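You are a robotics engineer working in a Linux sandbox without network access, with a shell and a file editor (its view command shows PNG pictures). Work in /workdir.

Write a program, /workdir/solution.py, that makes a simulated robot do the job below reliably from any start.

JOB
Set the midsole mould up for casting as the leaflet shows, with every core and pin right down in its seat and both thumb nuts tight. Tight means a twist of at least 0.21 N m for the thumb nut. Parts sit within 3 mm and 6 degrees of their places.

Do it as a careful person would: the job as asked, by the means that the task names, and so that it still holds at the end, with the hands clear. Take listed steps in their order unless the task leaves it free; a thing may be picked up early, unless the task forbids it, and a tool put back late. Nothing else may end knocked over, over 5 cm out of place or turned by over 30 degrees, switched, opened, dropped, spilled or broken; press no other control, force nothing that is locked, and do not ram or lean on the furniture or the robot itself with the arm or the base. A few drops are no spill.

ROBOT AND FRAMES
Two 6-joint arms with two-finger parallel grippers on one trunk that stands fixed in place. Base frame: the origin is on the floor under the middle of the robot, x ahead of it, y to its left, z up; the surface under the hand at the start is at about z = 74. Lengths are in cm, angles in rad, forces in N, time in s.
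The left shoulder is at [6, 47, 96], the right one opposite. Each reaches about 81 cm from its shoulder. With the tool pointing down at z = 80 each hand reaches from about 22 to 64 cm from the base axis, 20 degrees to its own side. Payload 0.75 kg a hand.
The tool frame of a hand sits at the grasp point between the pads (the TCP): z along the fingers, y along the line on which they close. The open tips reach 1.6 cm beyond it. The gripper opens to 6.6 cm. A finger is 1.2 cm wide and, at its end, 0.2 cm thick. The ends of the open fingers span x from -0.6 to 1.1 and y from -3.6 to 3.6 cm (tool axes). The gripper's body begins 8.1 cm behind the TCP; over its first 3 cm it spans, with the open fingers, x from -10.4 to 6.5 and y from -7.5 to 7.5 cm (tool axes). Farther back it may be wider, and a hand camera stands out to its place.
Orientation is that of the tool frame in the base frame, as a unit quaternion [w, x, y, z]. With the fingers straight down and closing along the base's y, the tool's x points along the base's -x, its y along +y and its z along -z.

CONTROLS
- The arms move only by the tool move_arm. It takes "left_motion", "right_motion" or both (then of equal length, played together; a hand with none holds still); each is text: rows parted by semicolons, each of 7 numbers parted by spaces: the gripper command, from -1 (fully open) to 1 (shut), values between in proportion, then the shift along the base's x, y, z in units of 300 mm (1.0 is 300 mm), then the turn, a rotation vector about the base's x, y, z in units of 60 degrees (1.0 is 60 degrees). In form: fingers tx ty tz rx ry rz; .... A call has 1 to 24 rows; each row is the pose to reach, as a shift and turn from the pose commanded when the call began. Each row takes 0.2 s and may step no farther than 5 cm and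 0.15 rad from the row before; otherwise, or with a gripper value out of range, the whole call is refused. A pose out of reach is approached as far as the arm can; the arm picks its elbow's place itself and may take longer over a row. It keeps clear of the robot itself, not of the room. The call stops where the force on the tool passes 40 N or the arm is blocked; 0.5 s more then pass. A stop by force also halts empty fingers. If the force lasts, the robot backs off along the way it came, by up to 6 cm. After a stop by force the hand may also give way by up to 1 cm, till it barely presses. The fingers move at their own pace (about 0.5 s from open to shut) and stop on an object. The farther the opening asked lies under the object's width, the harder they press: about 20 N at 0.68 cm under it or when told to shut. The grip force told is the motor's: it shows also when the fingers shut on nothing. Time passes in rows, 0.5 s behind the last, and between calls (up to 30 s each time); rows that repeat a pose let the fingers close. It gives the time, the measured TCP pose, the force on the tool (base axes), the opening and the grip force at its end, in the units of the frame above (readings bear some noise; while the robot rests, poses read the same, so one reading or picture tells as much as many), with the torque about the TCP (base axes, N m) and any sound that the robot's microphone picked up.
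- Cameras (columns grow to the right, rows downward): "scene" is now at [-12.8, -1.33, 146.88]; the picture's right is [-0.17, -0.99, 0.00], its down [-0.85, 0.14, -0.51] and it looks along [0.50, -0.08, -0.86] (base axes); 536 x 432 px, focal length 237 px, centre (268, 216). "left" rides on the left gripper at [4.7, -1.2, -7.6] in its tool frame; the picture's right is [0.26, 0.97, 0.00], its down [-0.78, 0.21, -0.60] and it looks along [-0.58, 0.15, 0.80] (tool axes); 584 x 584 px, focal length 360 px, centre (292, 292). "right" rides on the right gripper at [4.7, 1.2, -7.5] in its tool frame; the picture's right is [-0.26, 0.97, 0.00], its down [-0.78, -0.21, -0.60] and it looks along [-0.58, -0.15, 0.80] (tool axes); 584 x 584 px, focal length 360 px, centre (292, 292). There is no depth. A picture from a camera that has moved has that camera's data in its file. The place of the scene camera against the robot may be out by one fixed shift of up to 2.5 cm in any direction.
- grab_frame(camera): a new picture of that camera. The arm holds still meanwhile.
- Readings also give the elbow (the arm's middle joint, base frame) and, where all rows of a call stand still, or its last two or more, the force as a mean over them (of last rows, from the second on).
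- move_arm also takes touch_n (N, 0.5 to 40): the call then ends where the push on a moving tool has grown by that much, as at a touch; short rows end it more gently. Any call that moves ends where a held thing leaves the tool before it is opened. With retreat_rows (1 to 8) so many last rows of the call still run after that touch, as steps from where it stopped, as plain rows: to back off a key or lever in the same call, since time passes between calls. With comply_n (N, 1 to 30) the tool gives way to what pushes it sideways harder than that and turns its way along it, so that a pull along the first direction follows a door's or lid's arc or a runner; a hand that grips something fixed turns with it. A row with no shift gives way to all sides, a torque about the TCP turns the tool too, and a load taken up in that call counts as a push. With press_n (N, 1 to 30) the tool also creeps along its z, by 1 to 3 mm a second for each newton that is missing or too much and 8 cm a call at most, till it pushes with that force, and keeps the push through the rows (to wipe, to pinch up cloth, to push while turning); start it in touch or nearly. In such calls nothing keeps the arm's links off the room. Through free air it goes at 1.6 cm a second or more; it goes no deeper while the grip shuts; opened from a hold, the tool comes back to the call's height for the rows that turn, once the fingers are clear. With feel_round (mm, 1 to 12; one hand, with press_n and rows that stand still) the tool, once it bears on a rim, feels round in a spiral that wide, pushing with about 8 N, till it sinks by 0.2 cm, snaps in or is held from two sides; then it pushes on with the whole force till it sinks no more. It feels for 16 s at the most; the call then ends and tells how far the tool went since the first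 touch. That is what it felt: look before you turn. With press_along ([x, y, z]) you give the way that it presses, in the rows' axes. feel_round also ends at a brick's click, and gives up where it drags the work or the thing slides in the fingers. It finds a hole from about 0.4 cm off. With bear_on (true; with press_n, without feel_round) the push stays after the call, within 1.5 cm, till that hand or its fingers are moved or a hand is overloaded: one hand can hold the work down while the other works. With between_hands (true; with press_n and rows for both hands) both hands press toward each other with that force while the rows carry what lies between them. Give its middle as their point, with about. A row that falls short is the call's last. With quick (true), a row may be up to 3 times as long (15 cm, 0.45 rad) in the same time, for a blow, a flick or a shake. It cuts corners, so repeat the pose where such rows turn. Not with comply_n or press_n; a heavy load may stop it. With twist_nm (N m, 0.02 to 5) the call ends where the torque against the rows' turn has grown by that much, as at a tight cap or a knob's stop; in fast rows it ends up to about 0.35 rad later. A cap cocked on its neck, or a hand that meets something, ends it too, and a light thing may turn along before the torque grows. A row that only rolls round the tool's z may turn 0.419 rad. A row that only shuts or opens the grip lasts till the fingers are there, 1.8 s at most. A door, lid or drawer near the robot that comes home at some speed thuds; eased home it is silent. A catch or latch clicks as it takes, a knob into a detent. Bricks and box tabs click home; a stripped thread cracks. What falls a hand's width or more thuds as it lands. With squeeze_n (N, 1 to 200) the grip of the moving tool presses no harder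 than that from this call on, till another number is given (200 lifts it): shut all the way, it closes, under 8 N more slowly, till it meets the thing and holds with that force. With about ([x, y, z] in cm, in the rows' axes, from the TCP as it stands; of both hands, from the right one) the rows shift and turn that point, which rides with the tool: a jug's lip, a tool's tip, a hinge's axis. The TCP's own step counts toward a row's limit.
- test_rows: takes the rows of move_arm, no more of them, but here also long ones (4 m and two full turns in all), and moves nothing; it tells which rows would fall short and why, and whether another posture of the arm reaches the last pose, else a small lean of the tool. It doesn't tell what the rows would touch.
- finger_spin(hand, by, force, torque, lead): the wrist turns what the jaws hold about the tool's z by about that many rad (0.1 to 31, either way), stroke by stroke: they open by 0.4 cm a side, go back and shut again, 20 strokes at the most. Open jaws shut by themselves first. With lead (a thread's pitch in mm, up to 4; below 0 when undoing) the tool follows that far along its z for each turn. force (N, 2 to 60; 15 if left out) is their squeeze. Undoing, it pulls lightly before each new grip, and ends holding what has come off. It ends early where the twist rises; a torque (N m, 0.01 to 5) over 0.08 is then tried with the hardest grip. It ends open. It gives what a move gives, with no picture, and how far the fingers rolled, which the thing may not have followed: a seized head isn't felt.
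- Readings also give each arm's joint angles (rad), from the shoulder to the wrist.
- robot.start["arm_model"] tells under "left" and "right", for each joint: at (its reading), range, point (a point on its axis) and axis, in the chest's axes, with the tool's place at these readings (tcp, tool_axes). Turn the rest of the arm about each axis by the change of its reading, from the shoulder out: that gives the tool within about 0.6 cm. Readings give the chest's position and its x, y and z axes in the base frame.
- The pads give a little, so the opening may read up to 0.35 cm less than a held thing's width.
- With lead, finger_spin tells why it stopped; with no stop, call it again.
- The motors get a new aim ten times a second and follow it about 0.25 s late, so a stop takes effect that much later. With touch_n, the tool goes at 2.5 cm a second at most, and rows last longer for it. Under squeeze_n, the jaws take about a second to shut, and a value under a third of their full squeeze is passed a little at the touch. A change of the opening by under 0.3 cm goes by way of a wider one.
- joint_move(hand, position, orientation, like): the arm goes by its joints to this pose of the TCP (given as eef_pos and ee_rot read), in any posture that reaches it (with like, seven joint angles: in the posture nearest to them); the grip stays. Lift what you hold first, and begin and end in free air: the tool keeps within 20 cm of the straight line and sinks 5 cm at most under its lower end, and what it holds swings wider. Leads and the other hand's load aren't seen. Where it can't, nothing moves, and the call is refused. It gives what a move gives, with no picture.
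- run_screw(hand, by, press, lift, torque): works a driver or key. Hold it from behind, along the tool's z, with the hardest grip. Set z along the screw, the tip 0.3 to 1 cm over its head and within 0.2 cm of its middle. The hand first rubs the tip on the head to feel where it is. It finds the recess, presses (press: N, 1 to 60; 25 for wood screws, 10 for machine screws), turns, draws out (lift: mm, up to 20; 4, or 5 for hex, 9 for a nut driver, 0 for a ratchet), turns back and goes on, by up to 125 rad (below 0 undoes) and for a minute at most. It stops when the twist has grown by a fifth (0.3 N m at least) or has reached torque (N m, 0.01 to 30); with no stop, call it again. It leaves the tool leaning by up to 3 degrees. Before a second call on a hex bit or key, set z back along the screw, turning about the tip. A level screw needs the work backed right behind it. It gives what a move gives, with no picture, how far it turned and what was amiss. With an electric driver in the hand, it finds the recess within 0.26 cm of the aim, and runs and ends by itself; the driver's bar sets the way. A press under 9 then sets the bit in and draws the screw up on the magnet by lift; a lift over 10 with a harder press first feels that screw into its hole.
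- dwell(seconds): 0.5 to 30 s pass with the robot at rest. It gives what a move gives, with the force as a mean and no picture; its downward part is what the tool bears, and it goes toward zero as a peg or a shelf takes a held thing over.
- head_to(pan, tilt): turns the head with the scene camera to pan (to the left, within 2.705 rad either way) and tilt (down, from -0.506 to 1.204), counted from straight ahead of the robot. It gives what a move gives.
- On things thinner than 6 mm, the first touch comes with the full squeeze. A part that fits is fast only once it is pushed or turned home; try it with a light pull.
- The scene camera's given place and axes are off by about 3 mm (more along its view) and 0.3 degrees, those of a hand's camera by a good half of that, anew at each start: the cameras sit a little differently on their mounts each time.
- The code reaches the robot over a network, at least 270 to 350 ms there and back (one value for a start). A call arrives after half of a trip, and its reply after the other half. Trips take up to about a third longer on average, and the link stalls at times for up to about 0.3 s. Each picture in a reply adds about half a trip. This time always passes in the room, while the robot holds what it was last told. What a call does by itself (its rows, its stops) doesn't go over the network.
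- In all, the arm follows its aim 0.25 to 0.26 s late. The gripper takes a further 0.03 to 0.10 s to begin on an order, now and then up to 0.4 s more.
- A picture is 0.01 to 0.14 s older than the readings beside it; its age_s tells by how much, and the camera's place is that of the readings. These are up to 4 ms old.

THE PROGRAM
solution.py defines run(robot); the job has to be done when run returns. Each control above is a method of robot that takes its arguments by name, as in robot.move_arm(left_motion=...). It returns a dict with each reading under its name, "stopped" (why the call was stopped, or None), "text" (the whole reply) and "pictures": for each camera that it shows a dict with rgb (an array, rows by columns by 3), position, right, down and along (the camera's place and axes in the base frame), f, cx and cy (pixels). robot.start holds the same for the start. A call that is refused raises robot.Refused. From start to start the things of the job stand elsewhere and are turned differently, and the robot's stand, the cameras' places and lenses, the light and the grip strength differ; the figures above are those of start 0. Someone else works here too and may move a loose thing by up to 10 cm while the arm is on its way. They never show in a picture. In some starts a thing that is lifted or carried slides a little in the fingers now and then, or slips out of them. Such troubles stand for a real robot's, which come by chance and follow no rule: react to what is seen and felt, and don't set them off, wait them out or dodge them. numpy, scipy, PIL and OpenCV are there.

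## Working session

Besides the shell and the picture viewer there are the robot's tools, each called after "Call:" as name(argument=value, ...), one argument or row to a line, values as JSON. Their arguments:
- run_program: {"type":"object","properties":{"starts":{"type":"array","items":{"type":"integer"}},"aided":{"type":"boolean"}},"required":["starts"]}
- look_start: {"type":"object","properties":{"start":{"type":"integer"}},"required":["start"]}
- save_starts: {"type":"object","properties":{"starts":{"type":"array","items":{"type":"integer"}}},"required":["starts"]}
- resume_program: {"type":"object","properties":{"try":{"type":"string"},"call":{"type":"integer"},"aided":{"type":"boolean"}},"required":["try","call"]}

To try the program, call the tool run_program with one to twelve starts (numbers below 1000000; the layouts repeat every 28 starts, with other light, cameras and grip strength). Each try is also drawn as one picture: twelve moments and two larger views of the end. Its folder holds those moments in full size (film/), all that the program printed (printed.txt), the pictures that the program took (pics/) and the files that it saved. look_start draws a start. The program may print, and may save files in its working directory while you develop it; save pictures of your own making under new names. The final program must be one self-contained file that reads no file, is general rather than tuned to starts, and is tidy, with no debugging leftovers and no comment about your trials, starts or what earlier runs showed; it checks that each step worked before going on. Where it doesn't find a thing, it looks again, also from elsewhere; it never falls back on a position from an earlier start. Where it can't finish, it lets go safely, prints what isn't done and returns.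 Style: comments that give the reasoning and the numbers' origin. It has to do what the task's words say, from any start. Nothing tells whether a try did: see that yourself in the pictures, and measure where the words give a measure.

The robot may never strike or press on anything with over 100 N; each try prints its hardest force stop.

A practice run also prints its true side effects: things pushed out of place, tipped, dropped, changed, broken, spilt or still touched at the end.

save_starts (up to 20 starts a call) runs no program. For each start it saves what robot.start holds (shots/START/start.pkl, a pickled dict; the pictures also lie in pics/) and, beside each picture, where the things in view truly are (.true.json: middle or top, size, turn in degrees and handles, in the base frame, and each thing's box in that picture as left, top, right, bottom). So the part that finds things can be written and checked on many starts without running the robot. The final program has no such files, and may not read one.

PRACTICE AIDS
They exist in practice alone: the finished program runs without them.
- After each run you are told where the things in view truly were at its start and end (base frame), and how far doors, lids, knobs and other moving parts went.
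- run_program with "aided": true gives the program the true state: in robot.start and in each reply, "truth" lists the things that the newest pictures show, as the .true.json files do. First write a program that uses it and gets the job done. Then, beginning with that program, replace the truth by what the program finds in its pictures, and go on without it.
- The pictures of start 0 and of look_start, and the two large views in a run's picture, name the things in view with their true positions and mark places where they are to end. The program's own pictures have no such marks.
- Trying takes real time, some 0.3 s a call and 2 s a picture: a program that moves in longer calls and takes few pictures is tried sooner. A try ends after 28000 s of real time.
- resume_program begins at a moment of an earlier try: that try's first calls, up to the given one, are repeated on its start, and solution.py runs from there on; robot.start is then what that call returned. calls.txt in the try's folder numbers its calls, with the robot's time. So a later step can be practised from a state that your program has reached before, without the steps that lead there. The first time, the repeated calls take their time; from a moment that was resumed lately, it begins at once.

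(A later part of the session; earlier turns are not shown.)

```bash
cd /workdir; wc -l src/*; ls runs | tail -30
```

```text
   111 src/00_head.py
   137 src/10_solids.py
   109 src/20_shapes.py
   123 src/25_parts.py
   312 src/30_vision.py
   337 src/40_arm.py
   332 src/50_bench.py
   307 src/60_plan.py
   296 src/70_hands.py
   337 src/80_job.py
  2401 total
026_start2
026_start25
026_start4
026_start6
026_start7
026_start9
027_start11
027_start12
027_start16
027_start20
027_start21
027_start24
027_start26
027_start27
027_start3
027_start4
027_start5
027_start8
028_start0
028_start1
028_start12
028_start2
028_start20
028_start21
028_start24
028_start26
028_start27
028_start6
028_start7
028_start8
```

```bash
cd /workdir; cat src/50_bench*
```

```text
# ---------------------------------------------------------------- what is where

class Part:
    def __init__(self, kind, T, vague=False, racked=False):
        self.kind, self.T, self.racked = kind, T, racked
        self.vague = vague          # not yet made out from near by
        self.loose = True           # neither in a hand nor in its seat
        self.yaw_doubt = 0.3
        self.looks = 0              # how often it was looked at in vain
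        self.missed = []            # the tool's poses in which it couldn't be taken

    @property
    def middle(self):
        return apply(self.T, self.kind.body.middle)

    @property
    def doubtful(self):
        """A patch of colour on top of the mould is mostly a reflection."""
        return self.kind in LUMPS.values() and self.T[2, 3] > BENCH + 1

    def doubt(self):
        """Has the part made out anew before it is handled."""
        self.loose, self.vague, self.looks = True, True, 1

    @property
    def hulls(self):
        return [hull.at(self.T) for hull in self.kind.hulls]


def resting(T, centre, shift, height, lean, yaw):
    """A covariance for a shape at T from doubts along and about the bench's axes through a centre."""
    A = adjoint(inv(T) @ pose(centre))
    return A @ spread(shift, shift, height, lean, lean, yaw) @ A.T


def scattered(T, reach, step, yaws=(0.0,)):
    offsets = np.arange(-reach, reach + 1e-6, step)
    return [pose((x, y, 0)) @ pose(T[:3, 3], rotm(UP * yaw) @ T[:3, :3]) for x in offsets for y in offsets for yaw in yaws]


def levelled(T, height):
    return upright((*T[:2, 3], height), yaw_of(T))


class Bench:
    """All that is known of the things on the bench."""

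    def __init__(self):
        self.mould = self.rack = self.leaflet = self.top = None
        self.rack_known = False     # from near by
        self.parts = []

    def solids(self, without=None, block=(MOULD_BLOCK,)):
        return ([solid.at(self.mould) for solid in [*block, MOULD_BASE, *STUD_SOLIDS]] +
                [RACK_BLOCK.at(self.rack), RACK_TABS.at(self.rack), LEAFLET_WEDGE.at(self.leaflet)] +
                [hull for part in self.parts if part is not without and not part.doubtful for hull in part.hulls])

    def screens(self, part):
        """What may hide a part. Bodies that it would stand in are left out, but for those with holes for it."""
        return [solid for solid in self.solids(part, MOULD_PIECES) if solid.radius > 5 or solid.gap(part.middle) > 0.7]

    def surfaces(self, without=None, block=(MOULD_BLOCK,)):
        """The bodies that are wide enough for a part to lie on."""
        return [solid for solid in self.solids(without, block) if 5 < solid.radius < 20]

    def level_under(self, point, without=None):
        tops = [(solid.points[:, 2].max(), solid) for solid in self.surfaces(without)]
        level = max([BENCH] + [top for top, solid in tops if solid.gap(np.r_[point[:2], top - 0.1]) < 0])
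        x, y, _ = apply(inv(self.mould), point)
        if level < self.mould[2, 3] + 0.1 and cv2.pointPolygonTest(CAVITY_OUTLINE, (x, y), False) > 0:
            return self.mould[2, 3] + FLOOR
        return level

    def bears(self, points):
        """Whether the bench's top lies under all these points."""
        cells = np.round((np.atleast_2d(points)[:, :2] - View.GRID[0, 0]) / 0.4).astype(int)
        return (cells >= 0).all() and (cells < self.top.shape[::-1]).all() and self.top[cells[:, 1], cells[:, 0]].all()

    # ---- from the head's camera

    @staticmethod
    def locate(view, shape, level, height, taken):
        """The places where a large flat thing seems to lie, other than those taken; the likeliest first."""
        fits = []
        for T in view.search(shape, level, height):
            for start in (T, T @ upright((0, 0, 0), np.pi)):
                if all(apart(start, other) > 9 for other in taken):
                    fits.append(view.fit(shape, start, spread(1, 1, 0.3, 0.005, 0.005, 0.06), rounds=((3, 0.8),) * 3))
        return sorted((fit for fit in fits if fit.share > 0.35), key=lambda fit: -fit.score)

    def lay_out(self, view, wrong):
        """Finds the mould, the bench's outline, the leaflet and the rack; tells whether mould and rack were there.
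        The mould isn't looked for at the places known to be wrong."""
        moulds = self.locate(view, mould_edges, 0, BENCH + MOULD_HEIGHT, wrong)
        plates = self.locate(view, PLATE.edges, PLATE_THICKNESS, BENCH, [])
        if not moulds:
            return False

        def with_plate(mould):
            """Mould and plate look alike from afar, so they are given out together."""
            return mould.score + max([0] + [plate.score for plate in plates if apart(plate.T, mould.T) > 9])

        self.mould = levelled(max(moulds, key=with_plate).T, BENCH + MOULD_HEIGHT)
        # The bench is the piece of its colour round the mould, with the holes filled that the things make in it.
        # Its legs are darker.
        green = view.from_above(view.hue("bench").astype(np.uint8), BENCH) > 0
        light = view.from_above(view.blurred(0.9)[..., 1], BENCH)
        near = np.linalg.norm(View.GRID - self.mould[:2, 3], axis=-1) < 25
        if not (green & near).any():
            return False
        green &= light > 0.7 * np.median(light[green & near])
        _, pieces = cv2.connectedComponents(cv2.morphologyEx(green.astype(np.uint8), cv2.MORPH_OPEN, np.ones((7, 7))))
        piece = np.isin(pieces, pieces[near & (pieces > 0)]).astype(np.uint8)
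        top = cv2.fillConvexPoly(np.zeros_like(piece), cv2.convexHull(cv2.findNonZero(piece)), 1)
        self.top = cv2.erode(top, np.ones((7, 7))) > 0
        # The leaflet faces the robot from behind the mould. Unseen, it is taken to stand as near as it could.
        behind = upright((self.mould[0, 3] + 8, self.mould[1, 3], BENCH), -np.pi / 2)
        poses = [T for T in scattered(behind, 24, 1.0, np.arange(-0.4, 0.41, 0.05)) if T[0, 3] >= behind[0, 3] - 1]
        fits = [view.fit(lambda eye: LEAFLET_EDGES, T, spread(1, 1, 0.5, 0.02, 0.005, 0.05), rounds=View.NARROW)
                for T in view.best_of(lambda eye: LEAFLET_EDGES, poses, 1.5, 5, 3.0)]
        best = max(fits, key=lambda fit: fit.count)
        self.leaflet = levelled(best.T, BENCH) if best.share > 0.5 else behind
        return self.find_rack(view)

    def find_rack(self, view):
        """The black rack is told from the black hands by the crowd of red heads at one end of it."""
        height = BENCH + RACK_HEIGHT
        heads = [view.on_level(pixel, height + 0.9) for pixel, _ in view.patches(view.hue("red"), 2)]
        heads = np.array([head for head in heads if self.bears(head) and
                          np.isinf(LEAFLET_WEDGE.at(self.leaflet).hit(view.camera[:3, 3], head - view.camera[:3, 3]))])
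        if len(heads) < 2:
            return False
        close = np.linalg.norm(heads - heads[:, None], axis=-1) < 9.5
        crowd = heads[close[close.sum(1).argmax()]].mean(0)
        among = pose(-np.mean([place for kind, place in RACK_PLACES if kind is PIN], axis=0) * (1, 1, 0))
        fits = []
        for yaw in np.arange(0, 6.28, np.pi / 4):
            poses = scattered(upright((*crowd[:2], height), yaw), 2.0, 0.5, np.arange(-0.4, 0.41, 0.05)) @ among
            fits += [view.fit(rack_edges, T, spread(1, 1, 0.3, 0.005, 0.005, 0.06), rounds=View.NARROW)
                     for T in view.best_of(rack_edges, poses, 1.2, 2, 1.5)]
        best = max(fits, key=lambda fit: fit.count)
        if best.share < 0.35:
            return False
        self.rack = levelled(best.T, height)
        self.parts = [Part(kind, self.rack @ pose(place), racked=True) for kind, place in RACK_PLACES]
        return True

    def move_rack(self, T):
        for part in self.parts:
            if part.racked:
                part.T = T @ inv(self.rack) @ part.T
        self.rack = T

    def find_plate(self, view):
        for fit in self.locate(view, PLATE.edges, PLATE_THICKNESS, BENCH, [self.mould, self.rack])[:1]:
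            self.parts = [part for part in self.parts if part.kind is not PLATE]
            self.parts.append(Part(PLATE, levelled(fit.T, BENCH), vague=True))

    # ---- small parts

    def shows(self, view, points, without=None):
        """Which of these points a picture shows in the open."""
        pixels, depth = view.project(points), apply(inv(view.camera), points)[:, 2]
        view.depth = view.hand
        shown = view.inside(pixels, 25) & view.in_sight(pixels, depth) & (depth > 5)
        for solid in self.solids(without):
            shown &= ~solid.hides(points, view.camera[:3, 3], 0.3) | (solid.gap(points) < 0.3)
        return shown

    def shows_part(self, view, part):
        crown = 0.4 * np.array([(0, 0, 1), (1, 0, 1), (-1, 0, 1), (0, 1, 1), (0, -1, 1)])
        return apart(view.camera, part.T) < 40 and self.shows(view, part.middle + crown, part).all()

    def ground(self, view, pixel):
        """The point that a patch of colour stands for, and the level under it; None for the leaflet's pictures and
        for what lies off the bench."""
        eye, end = view.camera[:3, 3], view.on_level(pixel, BENCH)
        share = min([1.0] + [solid.hit(eye, end - eye, 0.3) for solid in self.surfaces()])
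        board = LEAFLET_WEDGE.at(self.leaflet).hit(eye, end - eye, 0.5)
        if board < share and (1 - board) * (eye[2] - BENCH) > 2.8:
            return None
        level = self.level_under(eye + share * (end - eye))
        point = view.on_level(pixel, level + 0.9)
        return (point, level) if self.bears(point) else None

    def notice(self, view):
        """Drops the loose parts that a picture shows to be gone, and adds those that have turned up."""
        eye = view.camera[:3, 3]
        for hue in ("red", "brass", "blue", "green"):
            patches = view.patches(view.hue(hue))

            def belongs(pixel, part):
                """The head's camera may be 2 cm off, that of a hand a few mm."""
                distance = np.linalg.norm(part.middle - eye)
                ray = unit(view.camera[:3, :3] @ view.rays(pixel))
                leeway = 0.02 * distance + (1.5 if part.vague else 0.0)
                return np.linalg.norm(np.cross(ray, part.middle - eye)) < part.kind.body.radius * 0.8 + leeway

            for part in [part for part in self.parts if part.kind.hue == hue and part.loose]:
                if self.shows_part(view, part) and not any(belongs(pixel, part) for pixel, _ in patches):
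                    self.parts.remove(part)
            for pixel, area in sorted(patches, key=lambda patch: -patch[1]):
                owners = [part for part in self.parts if part.kind.hue == hue and belongs(pixel, part)]
                ground = self.ground(view, pixel) if all(part.vague for part in owners) else None
                if ground is None:
                    continue
                point, level = ground
                if not 0.5 < area * (apply(inv(view.camera), point)[2] / view.f) ** 2 < 20:
                    continue
                lump = Part(LUMPS[hue], upright((*point[:2], level)), vague=True)
                for owner in owners:
                    self.parts.remove(owner)
                    lump.looks, lump.missed = max(lump.looks, owner.looks), lump.missed + owner.missed
                plain = level == BENCH and apart(view.camera, lump.T) < 30 and self.shows_part(view, lump)
                self.parts.append(plain and self.identify(view, hue, pixel) or lump)

    def notice_guide(self, view, points):
        """Bare steel has no colour to go by, so a guide pin's outline is tried all round the points that are shown."""
        view.blocked_by(self.solids(block=MOULD_PIECES))
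        places = np.array([T for point in points for T in scattered(pose(point - UP), 1.44, 0.32)])
        turns = [upright((0, 0, 0), yaw) @ rest for rest in GUIDE.rests
                 for yaw in np.arange(0, 0.1 if rest[2, 2] > 0.5 else np.pi, np.pi / 16)]
        fits = [view.fit(GUIDE.edges, T, resting(T, apply(T, GUIDE.body.middle), 0.5, 1.0, 0.15, 0.2))
                for turn in turns for T in view.best_of(GUIDE.edges, places @ turn, 2.5, 3, 1.5)]
        known = [part.middle for part in self.parts if part.kind is GUIDE]
        fits = [fit for fit in fits if fit.share > 0.55 and fit.count > 35 and
                all(np.linalg.norm(apply(fit.T, GUIDE.body.middle) - middle) > 1.5 for middle in known)]
        if fits:
            self.parts.append(Part(GUIDE, max(fits, key=lambda fit: fit.score).T, vague=True))

    def likeness(self, view, kind, fit, mask):
        """From 0 to 1: how well a fit's edges lie, and how well it covers the patch of its colour."""
        cover = view.cover([solid.at(fit.T) for solid in ([kind.body] if kind is PIN else kind.solids)])
        near = cv2.dilate(cover.astype(np.uint8), np.ones((25, 25))) > 0
        return (fit.share + (cover & mask).sum() / ((cover | mask & near).sum() + 1)) / 2

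    @staticmethod
    def rested(view, hue, pixel, level):
        """The kinds and poses in which what shows at a pixel could rest on a level."""
        for kind in (kind for kind in COLOURED if kind.hue == hue):
            for turn in kind.restings:
                middle = turn @ kind.body.middle
                T = pose(view.on_level(pixel, level + middle[2] - (kind.points @ turn[2]).min()) - middle, turn)
                # Dark walls are missing from a patch, so its middle may be some millimetres off.
                yield kind, *view.best_of(kind.edges, scattered(T, 0.9, 0.15), 2.0, 1, 0)

    def identify(self, view, hue, pixel):
        """The part that a patch of colour is, if it clearly stands upright on the bench. One picture can't tell more."""
        view.blocked_by(self.surfaces(block=MOULD_PIECES))
        best, most = None, 0.72
        for kind, T in self.rested(view, hue, pixel, BENCH):
            fit = view.fit(kind.edges, T, resting(T, apply(T, kind.body.middle), 0.5, 0.04, 0.005, 0.3), rounds=View.WIDE[1:])
            likeness = self.likeness(view, kind, fit, view.hue(hue)) - 0.03 * (T[2, 2] < 0.9)
            if likeness > most:
                best, most = Part(kind, fit.T) if T[2, 2] > 0.9 else None, likeness
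        return best

    def guesses(self, views, masks, lump):
        """Kinds and poses to try for something vague, and whether they may lean."""
        if lump.kind is GUIDE:
            # It may lean on something, or have dropped straight into a hole.
            places = np.array([raised(T, height) for T in scattered(pose(lump.middle), 1.5, 0.3)
                               for height in np.arange(-4, 2.1, 0.4)])
            across = unit(np.cross(lump.T[:3, 2] + (0.01, 0, 0), UP))
            turns = [pose(rotation=rotm(across * lean)) @ pose(-lump.middle) @ lump.T for lean in np.arange(-0.6, 0.7, 0.2)]
            return [(GUIDE, T, True) for turn in turns
                    for T in views[0].best_of(GUIDE.edges, places @ turn, 3.0, 3, 0.5, views[1:])]
        # Its middle is where the lines of sight to its patches meet.
        weight, pull = 0.01 * np.eye(3), 0.01 * lump.middle
        for view, mask in zip(views, masks):
            eye = view.camera[:3, 3]
            rays = [unit(view.camera[:3, :3] @ view.rays(pixel)) for pixel, _ in view.patches(mask, 150)]
            offs = [np.linalg.norm(np.cross(ray, lump.middle - eye)) for ray in rays]
            if min(offs, default=np.inf) < 2.5:
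                across = np.eye(3) - np.outer(*[rays[np.argmin(offs)]] * 2)
                weight, pull = weight + across, pull + across @ eye
        if np.trace(weight) < 1:
            return []
        hue, centre = lump.kind.hue, np.linalg.solve(weight, pull)
        places = np.array([raised(T, height) for T in scattered(pose(centre), 0.4, 0.2) for height in np.arange(-0.8, 0.3, 0.2)])
        return ([(kind, T, False) for kind, T in self.rested(views[0], hue, views[0].project(centre), self.level_under(centre))] +
                [(kind, *views[0].best_of(kind.edges, places @ pose(-turn @ kind.body.middle, turn), 3.0, 1, 0, views[1:]), True)
                 for kind in COLOURED if kind.hue == hue for turn in kind.leanings])

    def make_out(self, views, lump):
        """Puts in the place of something vague the part that fits several pictures best, at any lean, if one does."""
        self.parts.remove(lump)
        alike = [hull for part in self.parts if part.kind.hue == lump.kind.hue and not part.vague for hull in part.hulls]
        masks = [view.hue(lump.kind.hue) & ~view.cover(alike if lump.kind is not GUIDE else []) for view in views]
        surfaces, best, most = self.surfaces(block=MOULD_PIECES), None, 0.55
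        for view in views:
            view.blocked_by(self.screens(lump))
        for kind, T, leaning in self.guesses(views, masks, lump):
            cov = resting(T, apply(T, kind.body.middle), 0.4, *((0.4, 0.3) if leaning else (0.04, 0.005)), 0.3)
            T = views[0].fit(kind.edges, T, cov, rounds=View.WIDE[:3] + View.WIDE[2:3], others=views[1:]).T
            # Each picture's own pose is a little off.
            fits = [view.fit(kind.edges, T, spread(0.06, 0.06, 0.06, 0.01, 0.01, 0.01), rounds=View.NARROW) for view in views]
            likeness = np.average([fit.share if kind is GUIDE else self.likeness(view, kind, fit, mask)
                                   for view, fit, mask in zip(views, fits, masks)], weights=[fit.in_sight + 1 for fit in fits])
            # It has to rest on something. Only what stands upright can reach into that, by a hole.
            points = apply(T, kind.points)
            gaps = [points[:, 2].min() - BENCH] + [solid.gap(points).min() for solid in surfaces]
            likeness -= 0.3 * max(min(gaps) - 0.3, -0.2 - (gaps[0] if abs(T[2, 2]) > 0.9 else min(gaps)), 0)
            # More freedom always makes for a somewhat better fit.
            likeness -= 0.04 * (leaning and kind is not GUIDE)
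            if likeness > most and sum(fit.count for fit in fits) > 30:
                best, most = Part(kind, T), likeness
        if best is None and lump.kind is not GUIDE:
            lump.looks = 3
            self.parts.append(lump)
        elif best is not None:
            if best.kind.stem is None and best.T[2, 2] < 0:
                best.T = best.T @ pose(UP * best.kind.height, rotm((np.pi, 0, 0)))
            points = apply(best.T, best.kind.points)
            lowest = points[points[:, 2].argmin()]
            gap = lowest[2] - self.level_under(lowest)
            # Where it nearly touches what lies under it, it is taken to touch.
            best.T, best.yaw_doubt, best.missed = raised(best.T, -gap * (abs(gap) < 0.3)), 0.05, lump.missed
            self.parts.append(best)

    def measure(self, view, part, doubt, reach=1.2):
        """Fits a loose part anew, up to reach from where it was. Tells whether it was there."""
        kind, T = part.kind, part.T
        view.blocked_by(self.screens(part))
        starts = [T] + view.best_of(kind.edges, scattered(T, reach, reach / 8), 2.0, 3, 0.4)
        fit = view.best_fit(kind.edges, T, doubt + resting(T, part.middle, reach / 2, 0.04, 0.005, part.yaw_doubt), starts)
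        if fit.share < 0.5:
            return False
        part.T, part.vague = fit.T, False
        return True
```

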